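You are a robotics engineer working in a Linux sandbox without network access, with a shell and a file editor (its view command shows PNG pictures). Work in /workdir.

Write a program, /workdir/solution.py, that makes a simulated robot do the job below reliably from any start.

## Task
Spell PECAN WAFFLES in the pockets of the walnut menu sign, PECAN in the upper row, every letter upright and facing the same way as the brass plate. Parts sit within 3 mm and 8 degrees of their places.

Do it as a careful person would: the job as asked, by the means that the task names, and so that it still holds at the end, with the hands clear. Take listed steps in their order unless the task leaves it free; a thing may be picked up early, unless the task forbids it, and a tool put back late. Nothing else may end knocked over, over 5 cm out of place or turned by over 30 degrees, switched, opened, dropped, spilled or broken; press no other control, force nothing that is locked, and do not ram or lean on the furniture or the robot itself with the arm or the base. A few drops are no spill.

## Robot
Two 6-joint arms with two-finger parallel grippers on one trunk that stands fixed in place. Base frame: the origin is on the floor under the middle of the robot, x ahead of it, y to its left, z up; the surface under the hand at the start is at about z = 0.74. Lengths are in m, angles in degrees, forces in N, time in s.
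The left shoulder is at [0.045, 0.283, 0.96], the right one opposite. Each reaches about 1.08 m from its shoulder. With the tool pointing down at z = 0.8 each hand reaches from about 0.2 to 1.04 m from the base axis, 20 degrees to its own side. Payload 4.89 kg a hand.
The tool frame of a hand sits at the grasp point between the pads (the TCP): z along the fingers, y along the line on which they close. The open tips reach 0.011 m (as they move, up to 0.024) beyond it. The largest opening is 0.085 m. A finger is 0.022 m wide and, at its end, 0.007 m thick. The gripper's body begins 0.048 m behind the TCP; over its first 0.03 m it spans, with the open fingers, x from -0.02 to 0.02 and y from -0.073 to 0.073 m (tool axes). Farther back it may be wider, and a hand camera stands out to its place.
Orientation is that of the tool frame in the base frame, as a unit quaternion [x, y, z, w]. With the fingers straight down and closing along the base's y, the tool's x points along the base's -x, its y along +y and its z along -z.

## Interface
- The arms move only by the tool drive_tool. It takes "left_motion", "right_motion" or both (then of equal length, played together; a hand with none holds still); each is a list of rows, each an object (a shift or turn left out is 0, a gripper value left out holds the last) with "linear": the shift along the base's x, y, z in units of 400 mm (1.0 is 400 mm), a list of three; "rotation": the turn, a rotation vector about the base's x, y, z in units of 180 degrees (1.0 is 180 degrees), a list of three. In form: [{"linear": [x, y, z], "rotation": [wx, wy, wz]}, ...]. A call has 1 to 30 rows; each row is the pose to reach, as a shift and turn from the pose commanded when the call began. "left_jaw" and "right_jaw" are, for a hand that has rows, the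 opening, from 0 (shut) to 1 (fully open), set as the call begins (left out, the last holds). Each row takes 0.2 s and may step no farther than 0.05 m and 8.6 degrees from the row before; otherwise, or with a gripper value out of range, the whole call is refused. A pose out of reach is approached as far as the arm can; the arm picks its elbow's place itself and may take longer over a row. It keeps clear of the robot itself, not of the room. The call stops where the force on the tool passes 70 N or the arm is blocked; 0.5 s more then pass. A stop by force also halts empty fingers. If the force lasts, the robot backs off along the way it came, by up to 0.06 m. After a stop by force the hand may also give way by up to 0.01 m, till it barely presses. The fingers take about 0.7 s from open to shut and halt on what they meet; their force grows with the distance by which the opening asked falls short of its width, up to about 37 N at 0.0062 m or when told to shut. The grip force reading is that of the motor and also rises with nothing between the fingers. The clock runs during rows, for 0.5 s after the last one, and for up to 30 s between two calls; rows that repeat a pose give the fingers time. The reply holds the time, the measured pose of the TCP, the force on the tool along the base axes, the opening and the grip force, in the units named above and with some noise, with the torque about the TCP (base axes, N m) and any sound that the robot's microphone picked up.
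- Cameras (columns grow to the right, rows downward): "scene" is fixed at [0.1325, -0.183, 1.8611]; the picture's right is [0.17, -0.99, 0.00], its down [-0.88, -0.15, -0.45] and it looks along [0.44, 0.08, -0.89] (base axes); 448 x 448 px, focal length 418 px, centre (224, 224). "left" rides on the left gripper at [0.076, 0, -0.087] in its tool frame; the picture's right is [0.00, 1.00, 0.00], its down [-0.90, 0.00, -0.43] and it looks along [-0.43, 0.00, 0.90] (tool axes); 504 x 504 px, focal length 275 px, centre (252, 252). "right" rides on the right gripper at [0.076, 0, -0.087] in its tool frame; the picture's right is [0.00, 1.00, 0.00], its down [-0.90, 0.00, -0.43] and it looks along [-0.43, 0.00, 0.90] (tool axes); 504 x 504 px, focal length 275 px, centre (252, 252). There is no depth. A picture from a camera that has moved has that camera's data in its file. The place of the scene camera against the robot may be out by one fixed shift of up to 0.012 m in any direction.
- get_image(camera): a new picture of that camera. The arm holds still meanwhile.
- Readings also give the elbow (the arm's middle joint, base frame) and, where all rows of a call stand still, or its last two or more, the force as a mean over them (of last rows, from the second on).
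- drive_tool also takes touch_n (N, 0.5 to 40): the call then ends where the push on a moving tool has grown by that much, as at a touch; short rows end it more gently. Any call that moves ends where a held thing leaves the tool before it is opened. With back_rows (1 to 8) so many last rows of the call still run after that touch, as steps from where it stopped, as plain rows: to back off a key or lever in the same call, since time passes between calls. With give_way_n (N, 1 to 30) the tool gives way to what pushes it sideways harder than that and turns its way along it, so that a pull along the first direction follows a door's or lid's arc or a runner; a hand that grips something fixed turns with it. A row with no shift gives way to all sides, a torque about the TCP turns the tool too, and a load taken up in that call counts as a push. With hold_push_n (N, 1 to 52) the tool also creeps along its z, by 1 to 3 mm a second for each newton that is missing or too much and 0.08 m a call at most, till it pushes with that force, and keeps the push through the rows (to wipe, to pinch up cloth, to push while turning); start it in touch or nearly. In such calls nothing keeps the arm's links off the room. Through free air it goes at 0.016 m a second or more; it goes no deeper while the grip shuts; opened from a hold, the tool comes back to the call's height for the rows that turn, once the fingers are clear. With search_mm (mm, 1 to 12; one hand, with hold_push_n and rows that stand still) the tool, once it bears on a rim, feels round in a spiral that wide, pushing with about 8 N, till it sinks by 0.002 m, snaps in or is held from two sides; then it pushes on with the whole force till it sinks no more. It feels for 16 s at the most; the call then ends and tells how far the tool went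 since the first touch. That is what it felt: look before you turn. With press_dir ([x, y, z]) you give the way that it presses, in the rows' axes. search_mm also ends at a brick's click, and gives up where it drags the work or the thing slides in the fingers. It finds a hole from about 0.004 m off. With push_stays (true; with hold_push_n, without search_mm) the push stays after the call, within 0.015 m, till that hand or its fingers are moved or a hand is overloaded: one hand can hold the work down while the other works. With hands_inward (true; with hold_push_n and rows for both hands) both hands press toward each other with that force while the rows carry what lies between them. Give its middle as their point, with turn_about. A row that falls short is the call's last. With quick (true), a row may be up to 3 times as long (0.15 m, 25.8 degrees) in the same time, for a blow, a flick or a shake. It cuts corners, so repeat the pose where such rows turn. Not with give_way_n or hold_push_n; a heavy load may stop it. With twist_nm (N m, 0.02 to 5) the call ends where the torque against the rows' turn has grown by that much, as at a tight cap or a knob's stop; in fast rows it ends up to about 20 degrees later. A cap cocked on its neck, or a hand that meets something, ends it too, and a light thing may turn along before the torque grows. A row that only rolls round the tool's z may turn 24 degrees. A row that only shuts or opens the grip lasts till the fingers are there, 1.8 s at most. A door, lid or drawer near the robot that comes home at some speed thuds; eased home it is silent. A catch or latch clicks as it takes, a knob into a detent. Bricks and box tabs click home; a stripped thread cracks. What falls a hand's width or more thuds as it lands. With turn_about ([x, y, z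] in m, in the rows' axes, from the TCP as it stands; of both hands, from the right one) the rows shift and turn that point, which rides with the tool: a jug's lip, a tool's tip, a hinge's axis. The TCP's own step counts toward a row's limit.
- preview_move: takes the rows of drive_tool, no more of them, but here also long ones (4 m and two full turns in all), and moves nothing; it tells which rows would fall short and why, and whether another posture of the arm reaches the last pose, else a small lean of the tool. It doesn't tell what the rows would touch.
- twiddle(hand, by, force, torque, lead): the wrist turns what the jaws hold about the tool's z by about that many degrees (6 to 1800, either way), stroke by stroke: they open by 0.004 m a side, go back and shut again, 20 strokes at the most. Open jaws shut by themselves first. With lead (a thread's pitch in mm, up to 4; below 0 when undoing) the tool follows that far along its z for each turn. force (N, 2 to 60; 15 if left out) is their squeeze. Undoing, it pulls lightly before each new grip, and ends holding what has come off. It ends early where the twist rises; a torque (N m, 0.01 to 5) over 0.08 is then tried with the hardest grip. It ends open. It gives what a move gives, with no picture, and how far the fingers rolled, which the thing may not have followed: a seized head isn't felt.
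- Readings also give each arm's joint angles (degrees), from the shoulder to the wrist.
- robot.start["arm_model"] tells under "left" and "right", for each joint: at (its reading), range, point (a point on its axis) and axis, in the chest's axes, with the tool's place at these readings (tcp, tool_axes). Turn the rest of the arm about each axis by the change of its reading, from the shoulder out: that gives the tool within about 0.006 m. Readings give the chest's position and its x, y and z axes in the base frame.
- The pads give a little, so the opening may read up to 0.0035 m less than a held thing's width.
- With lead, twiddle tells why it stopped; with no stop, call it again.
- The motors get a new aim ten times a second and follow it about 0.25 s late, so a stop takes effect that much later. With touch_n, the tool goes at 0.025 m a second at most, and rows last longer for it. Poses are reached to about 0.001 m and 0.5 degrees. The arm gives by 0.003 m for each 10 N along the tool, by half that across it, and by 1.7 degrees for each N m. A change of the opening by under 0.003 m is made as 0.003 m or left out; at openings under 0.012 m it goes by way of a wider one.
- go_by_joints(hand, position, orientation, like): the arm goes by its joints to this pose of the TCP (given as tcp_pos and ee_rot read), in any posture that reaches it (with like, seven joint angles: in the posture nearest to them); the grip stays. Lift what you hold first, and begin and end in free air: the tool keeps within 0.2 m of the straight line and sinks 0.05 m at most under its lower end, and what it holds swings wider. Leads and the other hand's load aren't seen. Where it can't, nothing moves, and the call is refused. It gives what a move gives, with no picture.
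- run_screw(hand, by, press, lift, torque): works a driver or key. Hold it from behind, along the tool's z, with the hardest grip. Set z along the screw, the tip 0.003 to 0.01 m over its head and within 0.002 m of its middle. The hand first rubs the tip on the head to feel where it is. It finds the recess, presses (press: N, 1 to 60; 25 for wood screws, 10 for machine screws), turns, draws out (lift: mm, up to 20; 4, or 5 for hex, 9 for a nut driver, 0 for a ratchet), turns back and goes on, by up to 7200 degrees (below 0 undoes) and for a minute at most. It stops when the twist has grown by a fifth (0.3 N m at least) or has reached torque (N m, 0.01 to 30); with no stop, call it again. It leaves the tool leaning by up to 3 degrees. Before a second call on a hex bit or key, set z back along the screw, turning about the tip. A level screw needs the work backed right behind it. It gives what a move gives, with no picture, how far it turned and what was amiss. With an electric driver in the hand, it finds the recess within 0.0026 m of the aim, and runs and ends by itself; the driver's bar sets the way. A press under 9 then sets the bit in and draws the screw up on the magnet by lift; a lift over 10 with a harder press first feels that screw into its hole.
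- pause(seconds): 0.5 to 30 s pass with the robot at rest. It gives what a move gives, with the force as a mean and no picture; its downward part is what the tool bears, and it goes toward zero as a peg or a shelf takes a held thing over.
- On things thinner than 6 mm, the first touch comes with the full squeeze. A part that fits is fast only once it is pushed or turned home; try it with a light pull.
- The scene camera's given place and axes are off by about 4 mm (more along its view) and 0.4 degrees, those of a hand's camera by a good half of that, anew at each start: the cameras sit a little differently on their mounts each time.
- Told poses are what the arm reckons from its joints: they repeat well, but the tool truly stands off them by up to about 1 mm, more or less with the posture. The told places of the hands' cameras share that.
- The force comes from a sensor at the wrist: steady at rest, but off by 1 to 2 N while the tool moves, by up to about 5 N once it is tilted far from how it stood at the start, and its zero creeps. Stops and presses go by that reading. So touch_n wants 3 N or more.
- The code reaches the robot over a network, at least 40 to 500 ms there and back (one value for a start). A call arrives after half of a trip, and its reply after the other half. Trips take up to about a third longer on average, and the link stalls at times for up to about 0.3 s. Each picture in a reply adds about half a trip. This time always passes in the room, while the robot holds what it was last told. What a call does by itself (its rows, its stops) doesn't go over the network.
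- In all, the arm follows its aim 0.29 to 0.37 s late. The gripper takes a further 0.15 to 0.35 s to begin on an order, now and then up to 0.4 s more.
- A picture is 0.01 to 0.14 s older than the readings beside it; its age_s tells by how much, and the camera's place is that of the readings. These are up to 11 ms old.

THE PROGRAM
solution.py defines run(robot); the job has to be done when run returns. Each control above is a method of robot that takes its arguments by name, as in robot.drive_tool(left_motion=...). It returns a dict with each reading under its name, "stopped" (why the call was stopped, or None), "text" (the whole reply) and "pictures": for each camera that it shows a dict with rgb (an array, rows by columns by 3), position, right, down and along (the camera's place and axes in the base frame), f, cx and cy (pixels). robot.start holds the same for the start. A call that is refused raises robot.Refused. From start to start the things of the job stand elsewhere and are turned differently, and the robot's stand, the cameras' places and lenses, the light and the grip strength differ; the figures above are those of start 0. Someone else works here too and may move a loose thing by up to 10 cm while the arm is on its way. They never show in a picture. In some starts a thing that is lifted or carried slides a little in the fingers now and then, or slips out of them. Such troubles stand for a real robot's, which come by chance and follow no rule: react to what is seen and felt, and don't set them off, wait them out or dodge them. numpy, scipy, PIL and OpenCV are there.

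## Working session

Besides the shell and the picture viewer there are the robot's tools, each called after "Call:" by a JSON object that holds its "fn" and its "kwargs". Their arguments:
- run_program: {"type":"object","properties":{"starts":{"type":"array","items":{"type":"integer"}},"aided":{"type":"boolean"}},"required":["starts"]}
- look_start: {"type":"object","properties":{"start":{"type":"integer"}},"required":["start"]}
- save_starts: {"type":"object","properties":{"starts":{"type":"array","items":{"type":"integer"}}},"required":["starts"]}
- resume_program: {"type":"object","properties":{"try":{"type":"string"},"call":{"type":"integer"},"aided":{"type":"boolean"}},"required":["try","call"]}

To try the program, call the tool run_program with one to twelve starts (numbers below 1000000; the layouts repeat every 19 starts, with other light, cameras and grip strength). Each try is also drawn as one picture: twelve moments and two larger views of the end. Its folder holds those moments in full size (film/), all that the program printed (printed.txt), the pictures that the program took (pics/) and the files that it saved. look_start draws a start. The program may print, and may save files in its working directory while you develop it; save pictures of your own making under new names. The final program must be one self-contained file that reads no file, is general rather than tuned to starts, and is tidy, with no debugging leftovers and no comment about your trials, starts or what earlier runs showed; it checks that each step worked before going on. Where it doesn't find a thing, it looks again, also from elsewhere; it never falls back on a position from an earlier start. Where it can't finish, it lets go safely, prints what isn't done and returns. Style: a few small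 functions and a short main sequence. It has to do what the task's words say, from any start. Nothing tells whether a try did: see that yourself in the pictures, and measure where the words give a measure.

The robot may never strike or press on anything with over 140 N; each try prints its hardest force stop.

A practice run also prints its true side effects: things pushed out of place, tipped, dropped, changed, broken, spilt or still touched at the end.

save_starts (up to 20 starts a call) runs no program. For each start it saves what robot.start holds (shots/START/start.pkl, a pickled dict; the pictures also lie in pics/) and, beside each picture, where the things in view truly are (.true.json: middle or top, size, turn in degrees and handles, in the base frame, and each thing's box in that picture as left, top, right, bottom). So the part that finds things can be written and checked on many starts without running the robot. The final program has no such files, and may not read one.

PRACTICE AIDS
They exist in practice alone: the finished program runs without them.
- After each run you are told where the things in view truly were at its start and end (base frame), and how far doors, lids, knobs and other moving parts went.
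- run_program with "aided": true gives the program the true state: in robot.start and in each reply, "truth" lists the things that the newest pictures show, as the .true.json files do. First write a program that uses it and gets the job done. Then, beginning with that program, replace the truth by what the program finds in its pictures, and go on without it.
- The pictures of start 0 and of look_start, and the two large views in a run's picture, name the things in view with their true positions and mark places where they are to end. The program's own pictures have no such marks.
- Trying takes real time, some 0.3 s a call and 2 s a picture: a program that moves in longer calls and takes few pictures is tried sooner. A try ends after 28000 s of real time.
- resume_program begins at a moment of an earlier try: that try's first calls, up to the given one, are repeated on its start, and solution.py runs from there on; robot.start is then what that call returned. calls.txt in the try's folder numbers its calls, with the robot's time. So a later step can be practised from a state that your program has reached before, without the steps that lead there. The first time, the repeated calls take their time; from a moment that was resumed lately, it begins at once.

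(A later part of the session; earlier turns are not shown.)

```bash
cd /workdir && sed -n 1,430p src.py
```

```text
"""Spell PECAN WAFFLES in the pockets of the menu sign.

Poses are 4 x 4 matrices in the base frame; a box is a pose with its half sides.
The sign and the tiles have x towards their back, y to the reader's left and z up.
"""
from collections import namedtuple
from itertools import product

import cv2
import numpy as np
from numpy.linalg import inv, norm
from scipy.spatial import cKDTree
from scipy.spatial.transform import Rotation

X_AXIS, Y_AXIS, UP = np.eye(3)


class Stuck(Exception):
    """The job cannot go on."""


# ---------------------------------------------------------------- geometry

def pose(p=(0, 0, 0), R=np.eye(3)):
    T = np.eye(4)
    T[:3, :3], T[:3, 3] = R, p
    return T


def turn(axis, degrees):
    return Rotation.from_rotvec(np.multiply(axis, degrees), degrees=True).as_matrix()


def nudge(T, x):
    return T @ pose(x[:3], Rotation.from_rotvec(x[3:]).as_matrix())


def raised(T, height):
    return pose(T[:3, 3] + height * UP, T[:3, :3])


def apply(T, X):
    return np.asarray(X) @ T[:3, :3].T + T[:3, 3]


def heading(v):
    return np.degrees(np.arctan2(v[1], v[0]))


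def apart(A, B):
    """Distance and angle between two poses."""
    return norm(A[:3, 3] - B[:3, 3]), np.degrees(Rotation.from_matrix(A[:3, :3].T @ B[:3, :3]).magnitude())


def box(x, y, z):
    """A box from its limits in millimetres."""
    limits = np.array([x, y, z]) / 1000
    return pose(limits.mean(1)), abs(limits[:, 1] - limits[:, 0]) / 2


def placed(T, boxes):
    return [(T @ P, half) for P, half in boxes]


def edges(half, spacing):
    """Points along the edges of a box, with the normals of the two faces that meet at each."""
    rows = []
    for k, sa, sb in product(range(3), (-1, 1), (-1, 1)):
        along, a, b = np.roll(np.eye(3), -k, 0)
        for t in np.linspace(-0.8, 0.8, max(int(1.6 * half[k] / spacing), 2)):
            rows.append(((t * along + sa * a + sb * b) * half, sa * a, sb * b))
    return np.array(rows).transpose(1, 0, 2)


def hidden(eye, X, boxes, beyond=1.0):
    """Which of the points lie behind one of the boxes."""
    T, half = (np.array(part) for part in zip(*boxes))
    start = (eye - T[:, None, :3, 3]) @ T[:, :3, :3]
    ray = (X - eye) @ T[:, :3, :3] + 1e-12
    near, far = (-half[:, None] - start) / ray, (half[:, None] - start) / ray
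    enter, leave = np.minimum(near, far).max(-1), np.maximum(near, far).min(-1)
    return ((enter < leave) & (enter < beyond) & (leave > 0)).any(0)


def gap(boxes, others):
    """The least clearance between two sets of boxes; negative where they overlap."""
    (A, a), (B, b) = ((np.array(part) for part in zip(*group)) for group in (boxes, others))
    shift = A[:, None, :3, 3] - B[:, :3, 3]
    i, j = np.nonzero(norm(shift, axis=2) < norm(a, axis=1)[:, None] + norm(b, axis=1) + 0.02)
    P, Q = A[i, :3, :3].transpose(0, 2, 1), B[j, :3, :3].transpose(0, 2, 1)
    crossed = np.cross(P[:, :, None], Q[:, None]).reshape(-1, 9, 3) + 1e-9
    axes = np.concatenate([P, Q, crossed / norm(crossed, axis=2, keepdims=True)], 1).transpose(0, 2, 1)
    room = abs(shift[i, j, None] @ axes) - a[i, None] @ abs(P @ axes) - b[j, None] @ abs(Q @ axes)
    return room.max((1, 2)).min(initial=0.02)


# ---------------------------------------------------------------- the equipment

TABLE_Z = 0.74
TILE = np.array([0.00725, 0.017, 0.027])
SIGN = [box((-52.4, 51.6), (-154, 154), (8, 12)), box((-50.6, 5.6), (-152.2, 152.2), (12, 34)),
        box((5.6, 49.6), (-112.2, 112.2), (12, 68))]
HOLDERS = [box(x, (y - 113, y + 113), (8, top)) for y in (-305, 305) for x, top in (((-33, 23), 24), ((23, 79), 52))]
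BASES = [box((-1000, 1000), (-1000, 1000), (-50, 0)), box((-87, 173), (-430, 430), (0, 8))]
SIGN_DEPTH, HOLDER_DEPTH, PITCH = 0.016, 0.010, 0.0408
POCKETS = [(letter, pose((x, ((len(word) - 1) / 2 - i) * PITCH, rim - SIGN_DEPTH + TILE[2])))
           for word, x, rim in (('WAFFLES', -0.028, 0.034), ('PECAN', 0.0278, 0.068)) for i, letter in enumerate(word)]
LOOK_HEIGHT, CARRY_HEIGHT = 0.15, 0.185

ALPHABET = 'ABCDEFGHIJKLMNOPQRSTUVWXYZ'
FLIPS = [pose(R=np.diag(d)) for d in ((1, 1, 1), (1, -1, -1), (-1, 1, -1), (-1, -1, 1))]
RESTS = [np.eye(3), turn(X_AXIS, 90), turn(Y_AXIS, 90)]
TILE_EDGES = edges(TILE, 0.002)
Label = namedtuple('Label', 'T half step needs glyphs')
Grip = namedtuple('Grip', 'T width cost')


def label(T, half, step, needs, height, widest, stroke):
    """A printed face of a tile, which reading needs so many pixels a metre for, with the alphabet as it looks there."""
    shape = np.round(2 * np.array(half[::-1]) / step).astype(int) - 4
    grid = (np.indices(shape).reshape(2, -1).T - (shape - 1) / 2) * step
    glyphs = []
    for letter in ALPHABET:
        drawn = cv2.putText(np.zeros((320, 320), np.uint8), letter, (30, 270), cv2.FONT_HERSHEY_SIMPLEX, 10, 255, 1)
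        line = np.argwhere(drawn)
        line = (line - (line.min(0) + line.max(0)) / 2) * height / np.ptp(line[:, 0])
        line[:, 1] *= min(1.19, widest / (np.ptp(line[:, 1]) + 1e-6))
        ink = np.clip((stroke / 2 - cKDTree(line).query(grid)[0]) / step + 0.5, 0, 1)
        ink = cv2.GaussianBlur(np.float32(ink.reshape(shape)), (0, 0), 1.25)
        glyphs.append((ink - ink.mean()) / norm(ink - ink.mean()))
    return Label(T, half, step, needs, glyphs)


LABELS = [label(pose((-TILE[0], 0, 0.008), [[0, 0, 1], [-1, 0, 0], [0, -1, 0]]),
                (0.016, 0.018), 0.0008, 500, 0.024, 0.0235, 0.0053),
          label(pose((0, 0, TILE[2]), [[0, -1, 0], [-1, 0, 0], [0, 0, -1]]),
                (0.0088, 0.0068), 0.0004, 1100, 0.0084, 0.0115, 0.0013)]


def tip_reach(opening):
    """How far the fingertips reach beyond the TCP."""
    return np.sqrt(0.057 ** 2 - (opening / 2 - 0.005) ** 2) - 0.033


def gripper(opening, play=0.0):
    """The hand as boxes in its tool frame, with the fingers anywhere from opening to opening + play."""
    inner, y, z = 500 * opening, 500 * (opening + play), 1000 * tip_reach(opening)
    finger = [((-11, 11), (inner, y + 8), (z - 6, z)), ((-11, 11), (inner, y + 14), (z - 36, z - 6)),
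              ((-15, 15), (inner, y + 24), (z - 50, z - 36)), ((-20, 20), (0.6 * inner, y + 33), (z - 75, z - 50))]
    return ([box(a, side * np.array(b), c) for a, b, c in finger for side in (-1, 1)]
            + [box((-20, 20), (-73, 73), (-110, -48)), box((-42, 42), (-45, 45), (-300, -62))])


CAMERA = box((40, 100), (-25, 25), (-125, -72))


def grips():
    """The ways to hold a tile, as tool poses in its frame: straight from a side, or slanting to tip it over."""
    for k, angle, side, depth in product(range(3), (0, 40, 90, 140, 180, 220, 270, 320), (1, -1), (0.024, 0.012)):
        if angle % 90 and (k == 2 or depth < 0.02):
            continue
        y = side * np.eye(3)[k]
        z = turn(y, angle) @ (-UP if k < 2 else X_AXIS)
        inset = np.maximum(TILE - depth, 0.003 - TILE + 0.011 * np.sqrt(np.clip(1 - z * z, 0, 1)))
        tip = -np.sign(z.round(3)) * inset
        cost = 0.3 * (depth < 0.02) + 0.2 * (k == 2)
        yield Grip(pose(tip - z * tip_reach(2 * TILE[k]), np.c_[np.cross(y, z), y, z]), 2 * TILE[k], cost)


GRIPS = list(grips())


# ---------------------------------------------------------------- seeing

TINT = np.float32([0.2, 0.3, 0.5])


def camera_pose(picture):
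    axes = np.array([picture[k] for k in ('right', 'down', 'along')]).T
    return pose(picture['position'], Rotation.from_matrix(axes).as_matrix())


class View:
    """A picture from a hand's camera, with the camera's corrected pose and the hand that hides part of it."""

    def __init__(self, picture, fix, hand):
        self.rgb = cv2.GaussianBlur(np.float32(picture['rgb']), (0, 0), 0.6)
        self.f, self.centre = picture['f'], np.array([picture['cx'], picture['cy']]) - 0.5
        self.told = camera_pose(picture)
        self.T, self.hand = nudge(self.told, fix), hand
        self.eye = self.T[:3, 3]
        coarse = np.indices((self.rgb.shape[1] // 4, self.rgb.shape[0] // 4)).T * 4 + 1.5
        covered = hidden(self.eye, self.eye + self.rays(coarse.reshape(-1, 2)), hand).reshape(coarse.shape[:2])
        self.free = cv2.erode(np.uint8(~covered), np.ones((3, 3)), borderValue=0)

    def rays(self, uv):
        return np.c_[(uv - self.centre) / self.f, np.ones(len(uv))] @ self.T[:3, :3].T

    def pixels(self, X, T=None):
        T = self.T if T is None else T
        q = (X - T[:3, 3]) @ T[:3, :3]
        return q[..., :2] / np.maximum(q[..., 2:], 1e-3) * self.f + self.centre

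    def sample(self, uv):
        return cv2.remap(self.rgb, np.float32(uv), None, cv2.INTER_LINEAR, borderMode=cv2.BORDER_REPLICATE)

    def shows(self, X, blockers=()):
        inside = (abs(self.pixels(X) - self.centre) < self.centre - 5).all(1)
        return inside & ~hidden(self.eye, X, self.hand + list(blockers))

    def flatten(self, T, half, step):
        """The picture laid on the xy plane of T, and where it is not hidden by the hand."""
        grid = np.dstack(np.meshgrid(*(np.arange(step / 2 - h, h, step) for h in half), [0.0]))
        uv = np.float32(self.pixels(apply(T, grid)))
        return self.sample(uv), cv2.remap(self.free, (uv - 1.5) / 4, None, cv2.INTER_NEAREST) > 0


def find_edges(view, T, X, along, outward, reach, shade):
    """For points on a model's edges: the nearby edge in the picture, its outward normal and its contrast.

    shade is 1 where the outside must be lighter, -1 where it must be darker and 0 where any change counts.
    """
    uv, ahead, outside = (view.pixels(apply(T, X + 0.002 * d)) for d in (0, along, outward))
    normal = (ahead - uv)[:, ::-1] * (1, -1)
    normal *= (np.sign((normal * (outside - uv)).sum(1)) / norm(normal, axis=1))[:, None]
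    s = np.arange(-reach - 0.75, reach + 0.76, 0.25)
    line = view.sample(uv[:, None] + normal[:, None] * s[:, None])
    change, s, shade = line[:, 6:] - line[:, :-6], s[3:-3], np.reshape(shade, (-1, 1))
    slope = np.where(shade == 0, np.sqrt(np.square(change) @ TINT), shade * (change @ TINT))
    peak = (slope * (1 - 0.3 * (s / reach) ** 2)).argmax(1)
    contrast = slope[np.arange(len(slope)), peak]
    weight = np.clip(slope - 0.6 * contrast[:, None], 1e-9, None) * (abs(s - s[peak, None]) <= 1.5)
    return uv + normal * (weight @ s / weight.sum(1))[:, None], normal, contrast * (abs(s[peak]) < reach - 0.1)


def robust_step(misfit, weight, offset, sigma, scale):
    """The change that best cancels the misfit in pixels, while offset + change stays within about sigma."""
    x, stiff = np.zeros(len(sigma)), 1 / np.square(sigma)
    r = misfit(x)
    J = np.array([(misfit(1e-5 * e) - r) / 1e-5 for e in np.eye(len(x))]).T
    for _ in range(4):
        w = weight / (1 + ((r + J @ x) / scale) ** 2) ** 2
        x = -np.linalg.solve(J.T @ (w[:, None] * J) + np.diag(stiff), J.T @ (w * r) + stiff * offset)
    return x


def sign_outline(view, T):
    """Points on the outline of the sign as the view shows it, with the directions along it and outward."""
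    eye, parts = apply(inv(T), view.eye), []
    for P, half in SIGN:
        X, a, b = edges(half, 0.004)
        X = apply(P, X)
        rim = (a * (eye - X)).sum(1) * (b * (eye - X)).sum(1) < 0
        rim &= ~hidden(eye, X + 0.0005 * (a + b), SIGN, np.inf) & view.shows(apply(T, X))
        parts.append(np.array([X, np.cross(a, b), a + b])[:, rim])
    return np.concatenate(parts, 1)


def fit_sign(views, T):
    """The share of the sign's outline that fits the views, the sign's pose and the error of the camera's mount."""
    def moved(x):
        return nudge(T, np.r_[x[:3], 0, 0, x[3]])

    def misfit(x):
        return np.concatenate([((v.pixels(apply(moved(x), rim[0]), nudge(v.told, fix + x[4:])) - uv) * normal).sum(1)
                               for (v, rim), (uv, normal, _) in zip(rims, found)])

    fix, rims = np.zeros(6), [(v, rim) for v in views if (rim := sign_outline(v, T)).size > 400]
    if not rims:
        return 0, T, fix
    for reach in (14, 10, 7, 5, 3, 2, 2):
        for v, _ in rims:
            v.T = nudge(v.told, fix)
        found = [find_edges(v, T, *rim, reach, 1) for v, rim in rims]
        strong = np.concatenate([contrast > 12 for _, _, contrast in found])
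        sigma = np.r_[1, 1, 0.0005 if reach < 3 else 1e-5, 1, 0.004, 0.004, [0.008] * 4]
        x = robust_step(misfit, strong, np.r_[0, 0, T[2, 3] - TABLE_Z, 0, fix], sigma, reach / 3)
        T, fix = moved(x), fix + x[4:]
    return np.mean(strong & (abs(misfit(np.zeros(10))) < 1)), T, fix


def sign_guesses(view):
    """Poses of the sign that would explain a dark patch of its size in the view."""
    green = cv2.medianBlur(np.uint8(view.rgb[..., 1]), 7)
    for level in range(40, 200, 15):
        for contour in cv2.findContours(np.uint8(green < level), cv2.RETR_LIST, cv2.CHAIN_APPROX_NONE)[0]:
            rays = view.rays(contour[:, 0])
            if len(contour) < 200 or rays[:, 2].max() > -0.3:
                continue
            outline = np.float32(1000 * (view.eye + rays * (TABLE_Z + 0.035 - view.eye[2]) / rays[:, 2:])[:, :2])
            (x, y), (a, b), angle = cv2.minAreaRect(outline)
            if 280 < max(a, b) < 330 and 80 < min(a, b) < 150 and cv2.contourArea(outline) > 0.7 * a * b:
                for back in (0, 180):
                    yield pose((x / 1000, y / 1000, TABLE_Z), turn(UP, angle + 90 * (a > b) + back))


def level_slopes(views, centre, z, n, step):
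    """The mean slope of paleness, when the views are laid on the level plane at height z."""
    slope, count = np.zeros((n, n, 2), np.float32), np.zeros((n, n, 1), np.float32)
    for view in views:
        image, seen = view.flatten(pose((*centre[:2], z)), (n * step / 2,) * 2, step)
        pale = np.log(image[..., 2] + 60)
        g = np.dstack([cv2.Sobel(pale, -1, 1, 0), cv2.Sobel(pale, -1, 0, 1)]) / 4
        slope += g * seen[..., None] / (np.hypot(g[..., :1], g[..., 1:]) + 0.12)
        count += seen[..., None]
    return slope / (np.maximum(count, 1) + 0.5)


def tile_guesses(views, centre, radius, step=0.0015):
    """Poses at which a tile's upper face stands out as a pale rectangle in all views, the clearest first."""
    n = 2 * int(radius / step)
    best, which, poses = np.zeros((n, n), np.float32), np.zeros((n, n), int), []
    shapes = [turn(UP, quarter) @ rest for rest in RESTS for quarter in (0, 90)]
    for height in np.arange(0.015, 0.112, 0.004):
        slope = level_slopes(views, centre, centre[2] + height, n, step)
        for yaw in np.arange(0, 90, 7.5):
            M = cv2.getRotationMatrix2D(((n - 1) / 2,) * 2, yaw, 1)
            gx, gy = cv2.split(cv2.transform(cv2.warpAffine(slope, M, (n, n)), M[:, :2]))
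            for R in shapes:
                half = abs(R) @ TILE
                if 2 * half[2] > height + 0.004:
                    continue
                i, j = np.round(half[:2] / step).astype(int)
                sx, sy = cv2.blur(gx, (1, 2 * j - 1)), cv2.blur(gy, (2 * i - 1, 1))
                sides = np.array([np.roll(sx, i, 1), -np.roll(sx, -i, 1), np.roll(sy, j, 0), -np.roll(sy, -j, 0)])
                score = cv2.warpAffine(0.6 * sides.min(0) + 0.1 * sides.sum(0), M, (n, n), flags=cv2.WARP_INVERSE_MAP)
                better = score > best
                best[better], which[better] = score[better], len(poses)
                poses.append(pose((*centre[:2], centre[2] + height - half[2]), turn(UP, yaw) @ R))
    peaks = np.argwhere((best >= cv2.dilate(best, np.ones((9, 9)))) & (best > 0.2))
    for j, i in sorted(peaks, key=lambda peak: -best[tuple(peak)])[:50]:
        yield pose(np.r_[i - (n - 1) / 2, j - (n - 1) / 2, 0] * step) @ poses[which[j, i]]


def tile_outline(view, T, blockers):
    """Points on a tile's edges that the view shows, the directions along them and outward, and which rim its upper face."""
    X, a, b = TILE_EDGES
    ray, up = apply(inv(T), view.eye) - X, T[2, :3]
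    ray /= norm(ray, axis=1, keepdims=True)
    facing_a, facing_b = (a * ray).sum(1), (b * ray).sum(1)
    swap = np.where(np.minimum(facing_a, facing_b) > 0, b @ up > a @ up, facing_b > facing_a)[:, None]
    face, outward = np.where(swap, b, a), np.where(swap, a, b)
    keep = (np.maximum(facing_a, facing_b) > 0.15) & view.shows(apply(T, X * 0.97), blockers)
    return X[keep], np.cross(a, b)[keep], outward[keep], (face @ up > 0.7)[keep]


def fit_tile(views, T, blockers, sigma, axes=np.eye(3), reaches=(4, 3, 2, 1.5)):
    """The pose that fits the views within sigma of T along the axes, and the shares of upper and other edges that agree."""
    def moved(x):
        return pose(T[:3, 3] + axes @ x[:3], Rotation.from_rotvec(axes @ x[3:]).as_matrix() @ T[:3, :3])

    def misfit(x):
        P = moved(x)
        return np.concatenate([((v.pixels(apply(P, rim[0])) - uv) * normal).sum(1)
                               for (v, rim), (uv, normal, _) in zip(rims, found)])

    offset = np.zeros(6)
    for reach in reaches:
        rims = [(v, rim) for v in views if len((rim := tile_outline(v, T, blockers))[0]) > 10]
        if not rims:
            return T, 0, 0
        found = [find_edges(v, T, *rim[:3], reach, -1.0 * rim[3]) for v, rim in rims]
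        upper = np.concatenate([rim[3] for _, rim in rims])
        strong = np.concatenate([contrast > 6 for _, _, contrast in found])
        x = robust_step(misfit, strong * np.where(upper, 1, 0.5), offset, np.array(sigma), reach / 2)
        agree = strong & (abs(misfit(x)) < 0.9)
        T, offset = moved(x), offset + x
    return T, agree[upper].sum() / (upper.sum() + 3), agree[~upper].sum() / ((~upper).sum() + 3)


class Tile:
    """A tile's pose as a plain box, and what was read on the front and top that each of its four flips would have."""

    def __init__(self, T):
        self.T = T
        self.matches, self.weights, self.seen = np.zeros((4, 2, 26)), np.full((4, 2), 1e-9), np.zeros((4, 2))
        self.looks, self.failed, self.refused = [], [], []

    def clarity(self, eye, f, blockers):
        """How well a camera at eye could read each of those faces; 1 is good enough."""
        faces = np.array([[self.T @ flip @ label.T for label in LABELS] for flip in FLIPS])
        ray = faces[..., :3, 3] - eye
        pixels = f * np.maximum((ray * faces[..., :3, 2]).sum(2), 0) / (ray * ray).sum(2)
        probes = np.array([[(*np.multiply(p, label.half), -0.001, 1) for p in product((-0.5, 0, 0.5), repeat=2)]
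                           for label in LABELS])
        covered = hidden(eye, (probes @ faces.transpose(0, 1, 3, 2))[..., :3].reshape(-1, 3), blockers)
        return (pixels / [label.needs for label in LABELS]) ** 2 * (1 - covered.reshape(4, 2, -1).mean(2)) ** 3

    def read(self, view, blockers):
        clarity = self.clarity(view.eye, view.f, blockers)
        for i, j in np.argwhere(clarity > 0.05):
            image, seen = view.flatten(self.T @ FLIPS[i] @ LABELS[j].T, LABELS[j].half, LABELS[j].step)
            paper = cv2.morphologyEx(image[..., 1], cv2.MORPH_CLOSE, np.ones((13, 13)))
            ink = 1 - image[..., 1] / (paper + 1)
            spread = np.sqrt((ink[2:-2, 2:-2].var() + 0.035 ** 2) * ink[2:-2, 2:-2].size)
            match = np.array([cv2.matchTemplate(ink, glyph, cv2.TM_CCORR).max() for glyph in LABELS[j].glyphs]) / spread
            quality = min(clarity[i, j], 2) * seen.mean() ** 8
            self.matches[i, j] += quality ** 2 * match
            self.weights[i, j] += quality ** 2
            self.seen[i, j] = max(self.seen[i, j], min(quality, 1))

    @property
    def evidence(self):
        """By flip and letter: a matching glyph counts for it, a blank face against it."""
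        return (self.seen[..., None] * (self.matches / self.weights[..., None] - 0.35)).sum(1)

    @property
    def pose(self):
        return self.T @ FLIPS[self.evidence.max(1).argmax()]

    @property
    def letter(self):
        """The letter, or None while it or the way the tile lies is in doubt."""
        letters, flips = np.sort(self.evidence.max(0)), np.sort(self.evidence.max(1))
        sure = letters[-1] > 0.3 and letters[-1] - letters[-2] > 0.05 and flips[-1] - flips[-2] > 0.2
        return ALPHABET[self.evidence.max(0).argmax()] if sure else None

    def doubt(self, letter):
        """How much better another letter matches than this one."""
        return self.evidence.max() - self.evidence[:, ALPHABET.index(letter)].max()


# ---------------------------------------------------------------- moving

DOWN = np.diag([-1.0, 1.0, -1.0])
OPEN = 0.085


def hand_down(p, yaw=0.0, lean=0.0):
    """A tool pose whose camera looks along yaw, with the fingers leaning that way."""
```

```bash
cd /workdir && sed -n 430,900p src.py
```

```text
    """A tool pose whose camera looks along yaw, with the fingers leaning that way."""
    return pose(p, turn(UP, yaw) @ turn(-Y_AXIS, lean) @ DOWN)


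class Arm:
    def __init__(self, robot, side):
        self.robot, self.side, self.outward = robot, side, 1 if side == 'left' else -1
        self.base = np.add(robot.start['arm_model'][side]['point'][0], robot.start['chest position'])
        self.note(robot.start)
        self.mount = inv(self.T) @ camera_pose(robot.start['pictures'][side])
        self.f = robot.start['pictures'][side]['f']
        self.fix, self.sign = np.zeros(6), None
        self.home = hand_down((0.45, 0.47 * self.outward, TABLE_Z + 0.31))

    def note(self, reply):
        self.T = pose(reply[self.side + '_tcp_pos'], Rotation.from_quat(reply[self.side + '_ee_rot']).as_matrix())
        self.width, self.stopped = reply[self.side + '_width'], reply['stopped']
        self.reply = reply  #dev

    def posture(self, T):
        """For a tool pose: the heading of the arm, the roll of its wrist, its stretch and its wrist's housing."""
        wrist = T[:3, 3] - 0.242 * T[:3, 2] - self.base
        plane = heading(wrist) + self.outward * np.degrees(np.arcsin(min(0.127 / norm(wrist[:2]), 1)))
        across = turn(UP, plane)[:, 1]
        link = np.cross(T[:3, 2], across)
        link /= norm(link)
        roll = heading((-link @ T[:3, 0], -link @ T[:3, 1]))
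        housing = pose(self.base + wrist - 0.1 * link + 0.06 * self.outward * across,
                       np.c_[link, across, np.cross(link, across)])
        return plane, roll, norm(wrist - 0.1 * link - across * (across @ wrist)), (housing, np.array([0.055, 0.12, 0.055]))

    def reaches(self, T):
        """Whether the arm reaches this pose, and the height at which it travels there."""
        postures = [self.posture(P) for P in (T, raised(T, max(TABLE_Z + CARRY_HEIGHT - T[2, 3], 0)))]
        return all(abs(roll) < 163 and 0.25 < stretch < 0.803 for _, roll, stretch, _ in postures)

    def boxes(self, T, opening, play=0.0):
        return placed(T, gripper(opening, play) + [CAMERA]) + [self.posture(T)[3]]

    def coordinates(self, T):
        """Place, lean and yaw of a tool pose, the yaw being counted the way that the wrist can roll."""
        lean = Rotation.align_vectors([T[:3, 2]], [-UP])[0]
        middle = sum(self.posture(T)[:2])
        yaw = middle + (heading(-lean.inv().apply(T[:3, 0])) - middle + 180) % 360 - 180
        return np.r_[T[:3, 3], lean.as_rotvec(degrees=True), yaw]

    def move(self, T, speed=0.22, **options):
        """Go to T in a straight line, easing in and out; False if something stopped the hand."""
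        start = self.coordinates(self.T)
        way = self.coordinates(T) - start
        n = int(np.ceil(1.5 * max(norm(way[:3]) / (0.2 * speed), (norm(way[3:6]) + abs(way[6])) / 8, 0.1)))
        t = np.r_[0:n + 1, n] / n
        path = [pose(q[:3], turn(q[3:6], 1) @ turn(UP, q[6]) @ DOWN) for q in start + np.outer(t * t * (3 - 2 * t), way)]
        for i in range(0, len(path) - 1, 21):
            rows = [{'linear': list((P[:3, 3] - path[i][:3, 3]) / 0.4),
                     'rotation': list(Rotation.from_matrix(P[:3, :3] @ path[i][:3, :3].T).as_rotvec() / np.pi)}
                    for P in path[i + 1:i + 22]]
            self.note(self.robot.drive_tool(**{self.side + '_motion': rows}, **options))
            if self.stopped:
                print('     stop:', self.stopped[:110], np.round((self.T - T)[:3, 3] * 1e3, 1), self.reply[self.side + '_wrist_force'])  #dev
                return False
        return True

    def rise(self, height):
        return self.T[2, 3] > TABLE_Z + height - 0.003 or self.move(raised(self.T, TABLE_Z + height - self.T[2, 3]))

    def travel(self, T, height=LOOK_HEIGHT):
        """Go up to the height over the table, and across until over T; False if the hand did not get there."""
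        over = raised(T, max(TABLE_Z + height - T[2, 3], 0))
        for _ in range(2):
            if not (self.rise(height) and self.move(over)):
                return False
            distance, angle = apart(self.T, over)
            if distance < 0.003 and angle < 1.5:
                return True
            print('     short', distance, angle)  #dev
        return False

    def jaw(self, opening):
        self.note(self.robot.drive_tool(**{self.side + '_motion': [{}], self.side + '_jaw': min(opening / OPEN, 1.0)}))

    def look(self):
        picture = self.robot.get_image(camera=self.side)['pictures'][self.side]
        self.T = camera_pose(picture) @ inv(self.mount)
        LOG.append((self.side, picture, self.fix, self.T, self.width, __import__('sys')._getframe(1).f_code.co_name))  #dev
        return View(picture, self.fix, placed(self.T, gripper(self.width)))


# ---------------------------------------------------------------- knowing where things are

class Bench:
    """The arms, the sign with the holders beside it, and the tiles found so far."""

    def __init__(self, robot):
        self.arms = [Arm(robot, 'right'), Arm(robot, 'left')]
        self.sign, self.tiles = None, []

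    def take(self, arm):
        """Get the other arm out of this one's way."""
        for other in self.arms:
            if other is not arm and apart(other.T, other.home)[0] > 0.02 and not other.travel(other.home):
                raise Stuck(f'the {other.side} arm cannot get out of the way')
        return arm

    def nearest_arm(self, point):
        return min(self.arms, key=lambda arm: norm(point - arm.base))

    def obstacles(self, but=None):
        return placed(self.sign, BASES + SIGN + HOLDERS) + [(t.T, TILE) for t in self.tiles if t is not but]

    def views_from(self, arm, stations):
        """A view from each station, or from as near to it as the arm reaches."""
        views = []
        if self.take(arm).width < OPEN - 0.005:
            arm.jaw(OPEN)
        for T in stations:
            towards = np.r_[(arm.base - T[:3, 3])[:2], 0]
            nearer = [P for k in range(12) if arm.reaches(P := pose(0.02 * k * towards) @ T)]
            if nearer and arm.travel(nearer[0]):
                views.append(arm.look())
        return views

    def find_sign(self):
        """Find the sign with each hand's camera, which also tells how that camera sits on its mount."""
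        for x, y in ((0.68, -0.05), (0.6, 0.05), (0.75, -0.2), (0.75, 0.2), (0.5, -0.25), (0.5, 0.25), (0.85, 0)):
            views = self.views_from(self.nearest_arm((x, y, 1)), [hand_down((x, y, TABLE_Z + 0.31))])
            guesses = [guess for view in views for guess in sign_guesses(view)]
            share, self.sign, _ = max((fit_sign(views, T) for T in guesses), key=lambda fit: fit[0], default=(0, None, None))
            if share > 0.85 and all(self.calibrate(arm) for arm in self.arms):
                return
        raise Stuck('the sign was not found')

    def calibrate(self, arm):
        aside = -0.03 * arm.outward
        stations = [((0, 0, 0.19), -90, 0), ((0, aside, 0.2), -90, 25), ((0.03, 0, 0.16), 0, 0),
                    ((-0.04, 0, 0.15), 0, 30), ((0, aside, 0.2), 90, 25), ((0, 0, 0.19), 90, 0)]
        views = self.views_from(arm, [self.sign @ hand_down(*station) for station in stations])
        share, arm.sign, arm.fix = fit_sign(views, self.sign)
        print('cal', arm.side, round(share, 2), arm.sign[:3, 3].round(4), heading(arm.sign[:3, 0]).round(2), (arm.fix[:3] * 1e3).round(1))  #dev
        if share < 0.8 or len(views) < 4:
            return False
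        self.sign = arm.sign
        return True

    def ground(self, X):
        """The height of whatever is fixed under each point, and the depth of the pockets in it."""
        local = apply(inv(self.sign), X)
        top, depth = np.zeros(len(X)), np.zeros(len(X))
        for boxes, pocket in ((BASES, 0), (HOLDERS, HOLDER_DEPTH), (SIGN, SIGN_DEPTH)):
            for P, half in boxes:
                over = (abs(local - P[:3, 3]) < half)[:, :2].all(1)
                top[over], depth[over] = P[2, 3] + half[2], pocket
        return top + self.sign[2, 3], depth

    def settled(self, T):
        """T levelled and set down on what is under it, or None if the tile does not rest level there."""
        k = abs(T[2, :3]).argmax()
        (top,), (depth,) = self.ground(T[None, :3, 3])
        z = min(np.array([top, top - depth]) + TILE[k], key=lambda z: abs(z - T[2, 3]))
        if abs(T[2, k]) < np.cos(np.radians(4.5)) or abs(z + 0.001 - T[2, 3]) > 0.0045:
            return None
        return pose((*T[:2, 3], z), Rotation.align_vectors([UP], [T[:3, k] * np.sign(T[2, k])])[0].as_matrix() @ T[:3, :3])

    def measure(self, views, T, blockers):
        """The pose of a tile at about T from several views, or None if there is none."""
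        T, upper, other = fit_tile(views, T, blockers, [0.01] * 3 + [0.05, 0.05, 0.3])
        level = self.settled(T)
        if level is not None:
            T, upper, other = fit_tile(views, level, blockers, (0.005, 0.005, 1e-6, 1e-6, 1e-6, 0.1), reaches=(2.5, 1.5))
        points = apply(T, TILE_EDGES[0])
        rests = level is not None or abs((points[:, 2] - self.ground(points)[0]).min()) < 0.004
        shown = sum(view.shows(T[None, :3, 3] + 0.02 * UP, blockers)[0] for view in views)
        return T if rests and shown >= 2 and upper > 0.5 and upper + other > 1.05 else None

    def scan(self, centre, stations, radius):
        """Look over a part of the bench, given in the sign's frame, and bring the list of tiles up to date."""
        centre = apply(self.sign, (*centre, 0))
        views = self.views_from(self.nearest_arm(centre), [self.sign @ hand_down((*p, 0.21)) for p in stations])
        for tile in list(self.tiles):
            blockers = self.obstacles(tile)
            clear = [view for view in views if view.shows(apply(tile.T, TILE_EDGES[0]), blockers).mean() > 0.6]
            if len(clear) >= 2 and self.measure(views, tile.T, blockers) is None:
                print('     gone', describe(self, tile))  #dev
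                self.tiles.remove(tile)
        for guess in tile_guesses(views, centre, radius):
            T = self.measure(views, guess, self.obstacles()) if self.vacant(guess, 0.008) else None
            if T is not None and self.vacant(T, 0.003):
                self.tiles.append(Tile(T))
        for tile, view in product(self.tiles, views):
            if not tile.letter:
                tile.read(view, self.obstacles(tile))
        print('scan', ' '.join(describe(self, t) for t in self.tiles if norm((t.T[:3, 3] - centre)[:2]) < radius * 1.3))  #dev

    def vacant(self, T, overlap):
        return not self.tiles or gap([(T, TILE)], [(t.T, TILE) for t in self.tiles]) > -overlap

    def survey(self):
        """Find the tiles in and around both holders."""
        for side in (1, -1):
            stations = [(-0.08, 0.08), (0.07, 0.2), (-0.08, 0.27), (0.07, 0.35), (-0.08, 0.45), (0.07, 0.5)]
            self.scan((-0.03, 0.3 * side), [(x, y * side) for x, y in stations], 0.3)

    def search(self, point, turned=0):
        """Look for tiles around a point, from four sides."""
        centre = apply(inv(self.sign), point)[:2]
        self.scan(centre, [centre + turn(UP, turned + k)[:2, :2] @ (0.06, 0.06) for k in (0, 90, 180, 270)], 0.2)

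    def confirm(self, tile, view):
        """Bring a tile's pose up to date from one close view; False if it is not where it was."""
        blockers = self.obstacles(tile)
        T, upper, other = fit_tile([view], tile.T, blockers, (0.005, 0.005, 1e-6, 1e-6, 1e-6, 0.1), reaches=(6, 4, 2.5, 2))
        print('     confirm %.2f/%.2f' % (upper, other), np.round((T - tile.T)[:2, 3] * 1e3, 1), round(apart(T, tile.T)[1], 1))  #dev
        if upper < 0.55 or upper + other < 1:
            return False
        tile.T = T
        tile.read(view, blockers)
        return True

    def lose(self, tile, point):
        self.tiles.remove(tile)
        self.search(point)

    def examine(self, tile):
        """Look at the tile from where its unread faces show best."""
        arm, blockers, centre = self.nearest_arm(tile.T[:3, 3]), self.obstacles(), tile.T[:3, 3]
        open_flips = tile.evidence.max(1, keepdims=True) > tile.evidence.max() - 0.3
        options = []
        for yaw, elevation, distance in product(range(0, 360, 20), (35, 48, 62), (0.18, 0.22, 0.28)):
            eye = centre + turn(UP, yaw) @ turn(Y_AXIS, elevation) @ (-distance, 0, 0)
            clarity = np.minimum(tile.clarity(eye, arm.f, self.obstacles(tile)), 1.5)
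            gain = (clarity * (1.1 - tile.seen) * open_flips).sum() * all(norm(eye - old) > 0.05 for old in tile.looks)
            options += [(gain - 0.001 * lean, eye, hand_down(eye, yaw, lean) @ pose(-arm.mount[:3, 3])) for lean in (0, 20)]
        for _, eye, T in sorted(options, key=lambda option: -option[0]):
            if arm.reaches(T) and gap(arm.boxes(T, OPEN), blockers) > 0.01:
                tile.looks.append(eye)
                self.take(arm).jaw(OPEN)
                if arm.travel(T) and arm.move(T, touch_n=5) and not self.confirm(tile, arm.look()):
                    self.lose(tile, centre)
                print('  examined', describe(self, tile))  #dev
                return
        tile.looks.append(centre)

    def sits_in(self, tile, pocket):
        distance, angle = apart(tile.pose, self.sign @ pocket)
        return distance < 0.003 and angle < 6

    def filled(self, letter, pocket):
        return any(self.sits_in(tile, pocket) and tile.letter == letter for tile in self.tiles)

    def tile_for(self, letter, pocket):
        """The best tile to use for a pocket; tiles in doubt are examined, and the table is searched if there is none."""
        places = [(x, y) for x in (-0.2, 0.02, 0.24) for y in (-0.45, -0.15, 0.15, 0.45)]
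        for _ in range(40):
            spare = [t for t in self.tiles if not any(t.letter == l and self.sits_in(t, P) for l, P in POCKETS)]
            known = [t for t in spare if t.letter == letter]
            if known:
                return min(known, key=lambda t: apart(t.T, self.sign @ pocket)[0] + len(t.failed) + (t.pose[2, 2] < 0.9))
            unsure = sorted((t for t in spare if not t.letter and t.doubt(letter) < 0.15),
                            key=lambda t: (len(t.looks) >= 3, -t.evidence[:, ALPHABET.index(letter)].max()))
            if unsure and len(unsure[0].looks) >= 3:
                return unsure[0]
            if unsure:
                self.examine(unsure[0])
            elif places:
                self.search(apply(self.sign, (*places.pop(0), 0)), 30)
            else:
                break
        return None


# ---------------------------------------------------------------- handling tiles

def holds(bench, tile, T):
    """The cost of each pair of arm and grip with which the tile can be taken or set down at T."""
    obstacles, costs = bench.obstacles(tile), {}
    for arm, (i, grip) in product(bench.arms, enumerate(GRIPS)):
        tool = T @ grip.T
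        if tool[2, 2] < -0.55 and arm.reaches(tool):
            room = gap(arm.boxes(tool, grip.width, 0.008), obstacles)
            _, roll, stretch, _ = arm.posture(tool)
            if room > 0.001:
                costs[arm, i] = grip.cost + 100 * max(0.006 - room, 0) + 0.1 * (roll / 160) ** 2 + 0.2 * stretch
    return costs


def stopovers(bench, tile):
    """Poses in which the tile could be set down on free table in front of the sign, to be gripped anew."""
    others = [t.T[:3, 3] for t in bench.tiles if t is not tile] + tile.refused
    spots = [apply(bench.sign, (x, y, 0)) for x in (-0.17, -0.22) for y in (0, 0.1, -0.1, 0.2, -0.2)]
    spot = max(spots, key=lambda p: min([norm(p - q) for q in others] + [0.13]))
    rests = [np.eye(3)] + [turn(axis, angle) for axis in (X_AXIS, Y_AXIS) for angle in (90, -90)]
    return [pose(spot + UP * (abs(R[2]) @ TILE), bench.sign[:3, :3] @ turn(UP, yaw) @ R)
            for R in rests for yaw in (0, 90, 180, 270)]


def next_step(bench, tile, pocket):
    """Arm, grip and stopover (None for the pocket) of the first step on the cheapest way to the pocket."""
    def cheapest(here, onward):
        return min(((1 + cost + there[key] + rest, key, T) for T, there, rest in onward for key, cost in here.items()
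                    if key in there), key=lambda step: step[0], default=(np.inf, None, None))

    start = {key: cost + 0.7 * tile.failed.count(key) for key, cost in holds(bench, tile, tile.pose).items()}
    finish = {key: cost for key, cost in holds(bench, tile, bench.sign @ pocket).items() if GRIPS[key[1]].T[2, 2] < -0.99}
    onward = [(None, finish, 0)] if tile.letter else []
    if cheapest(start, onward)[0] > 2:
        stops = [(T, holds(bench, tile, T)) for T in stopovers(bench, tile)]
        for _ in range(3):
            onward += [(T, here, cheapest(here, onward + [(None, finish, 0)])[0]) for T, here in stops]
    cost, key, stop = cheapest(start, onward)
    return (*key, stop) if cost < np.inf else None


def pick(bench, tile, arm, grip):
    """Take the tile, checking its place twice on the way down; True if it is in the fingers."""
    reading = tile.letter, tile.evidence.max(1).argmax()
    roomy = gap(arm.boxes(tile.pose @ grip.T, grip.width, 0.02), bench.obstacles(tile)) > 0.0025
    bench.take(arm).rise(LOOK_HEIGHT)
    arm.jaw(grip.width + (0.02 if roomy else 0.009))
    if not arm.travel(tile.pose @ grip.T, LOOK_HEIGHT + 0.02):
        return False
    for lift in (0.034, 0):
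        if not bench.confirm(tile, arm.look()):
            bench.lose(tile, tile.T[:3, 3])
            return False
        if reading != (tile.letter, tile.evidence.max(1).argmax()):
            return False
        if not lift:
            arm.move(raised(tile.pose @ grip.T, arm.T[2, 3] - (tile.pose @ grip.T)[2, 3]))
        if not arm.move(raised(tile.pose @ grip.T, lift), 0.03, touch_n=5):
            return False
    arm.jaw(0)
    print('     grip', arm.width, arm.reply[arm.side + '_grasp_force'], arm.reply[arm.side + '_wrist_force'], np.round((inv(tile.pose @ grip.T) @ arm.T)[:3, 3] * 1e3, 1))  #dev
    in_hand(arm, inv(grip.T))  #dev
    if abs(arm.width + 0.001 - grip.width) > 0.004:
        arm.jaw(grip.width + 0.009)
        return False
    return True


def in_hand(arm, expected):
    """The tile's pose in the tool frame as the hand's camera sees it, or None if it does not show."""
    view = arm.look()
    sigma = (0.004, 0.0005, 0.004, 0.01, 0.1, 0.01)
    T, upper, other = fit_tile([view], arm.T @ expected, [], sigma, arm.T[:3, :3], (8, 5, 3, 2))
    d = inv(arm.T) @ T @ inv(expected)  #dev
    print('     in hand %.2f/%.2f' % (upper, other), np.round((inv(arm.T) @ T - expected)[:3, 3] * 1e3, 1), Rotation.from_matrix(d[:3, :3]).as_rotvec(degrees=True).round(1))  #dev
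    return inv(arm.T) @ T if upper + other > 1 else expected


def set_down(arm, held, target, depth, width):
    """Lower the held tile by feel to the target, which lies so deep in a pocket; True if it was let go there."""
    for shift in ((0, 0), (0, 0), (0, 1.5), (0, -1.5), (1.5, 0), (-1.5, 0)):
        aim = target @ pose((*np.array(shift) / 1000, 0))
        if not arm.travel(aim @ inv(held), CARRY_HEIGHT) or arm.width < width - 0.006:
            return False
        held = in_hand(arm, held)
        tool = aim @ inv(held)
        if arm.move(raised(tool, depth + 0.05)) and arm.move(raised(tool, depth + 0.004), 0.03, touch_n=5):
            arm.move(raised(tool, -0.003), 0.012, touch_n=5)
        print('     down', np.round((arm.T - tool)[:3, 3] * 1e3, 1), arm.reply[arm.side + '_wrist_force'], arm.width)  #dev
        if arm.width > width - 0.006 and arm.T[2, 3] < tool[2, 3] + 0.004:
            arm.jaw(width + 0.009)
            return True
    return False


def shift_tile(bench, tile, pocket):
    """Bring the tile one step nearer to the pocket, and see where it ends."""
    step = next_step(bench, tile, pocket)
    if step is None:
        print('  no step')  #dev
        return bench.lose(tile, tile.T[:3, 3])
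    arm, i, stop = step
    print('  step', describe(bench, tile), arm.side, 'grip', i, round(GRIPS[i].width, 3), 'lean', round(np.degrees(np.arccos(-min(1, max(-1, (tile.pose @ GRIPS[i].T)[2, 2]))))), 'pocket' if stop is None else 'stop up %.0f' % stop[2, 2], 't', arm.reply['clock'])  #dev
    if not pick(bench, tile, arm, GRIPS[i]):
        tile.failed.append((arm, i))
        return
    target = arm.sign @ pocket if stop is None else stop
    if not set_down(arm, inv(GRIPS[i].T), target, SIGN_DEPTH * (stop is None), GRIPS[i].width):
        point = arm.T[:3, 3]
        if arm.width > 0.008:
            raise Stuck('a tile would not go down')
        return bench.lose(tile, point)
    tile.T, tile.looks, tile.failed = target @ inv(tile.pose) @ tile.T, [], []
    arm.rise(LOOK_HEIGHT)
    if not bench.confirm(tile, arm.look()):
        bench.lose(tile, target[:3, 3])


def fill(bench, letter, pocket):
    for _ in range(10):
        if bench.filled(letter, pocket):
            return
        tile = bench.tile_for(letter, pocket)
        if tile is None:
            return
        shift_tile(bench, tile, pocket)


LOG = []  #dev
def describe(bench, t):  #dev
    P = inv(bench.sign) @ t.pose  #dev
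    k = abs(P[2, :3]).argmax()  #dev
    return '%s%s(%d,%d,%d%s)' % (t.letter or ALPHABET[t.evidence.max(0).argmax()].lower(), ['_=', '<>', '^v'][k][int(P[2, k] < 0)].replace('^', ''), *np.round(P[:3, 3] * 1e3), '' if abs(P[2, k]) > .999 else ',tilt%d' % np.degrees(np.arccos(abs(P[2, k]))))  #dev
def run(robot):
    bench = Bench(robot)
    try:
        bench.find_sign()
        bench.survey()
        for letter, pocket in POCKETS:
            fill(bench, letter, pocket)
    except (Stuck, robot.Refused) as trouble:
        print('Stopped:', trouble)
    finally:  #dev
        __import__('pickle').dump({'log': LOG, 'sign': bench.sign, 'signs': [a.sign for a in bench.arms], 'tiles': [t.T for t in bench.tiles]}, open('log.pkl', 'wb'))  #dev
    for arm in bench.arms:
        arm.travel(arm.home)
    missing = [letter for letter, pocket in POCKETS if bench.sign is None or not bench.filled(letter, pocket)]
    print('Not done: ' + ' '.join(missing) if missing else 'The sign reads PECAN WAFFLES.')
```

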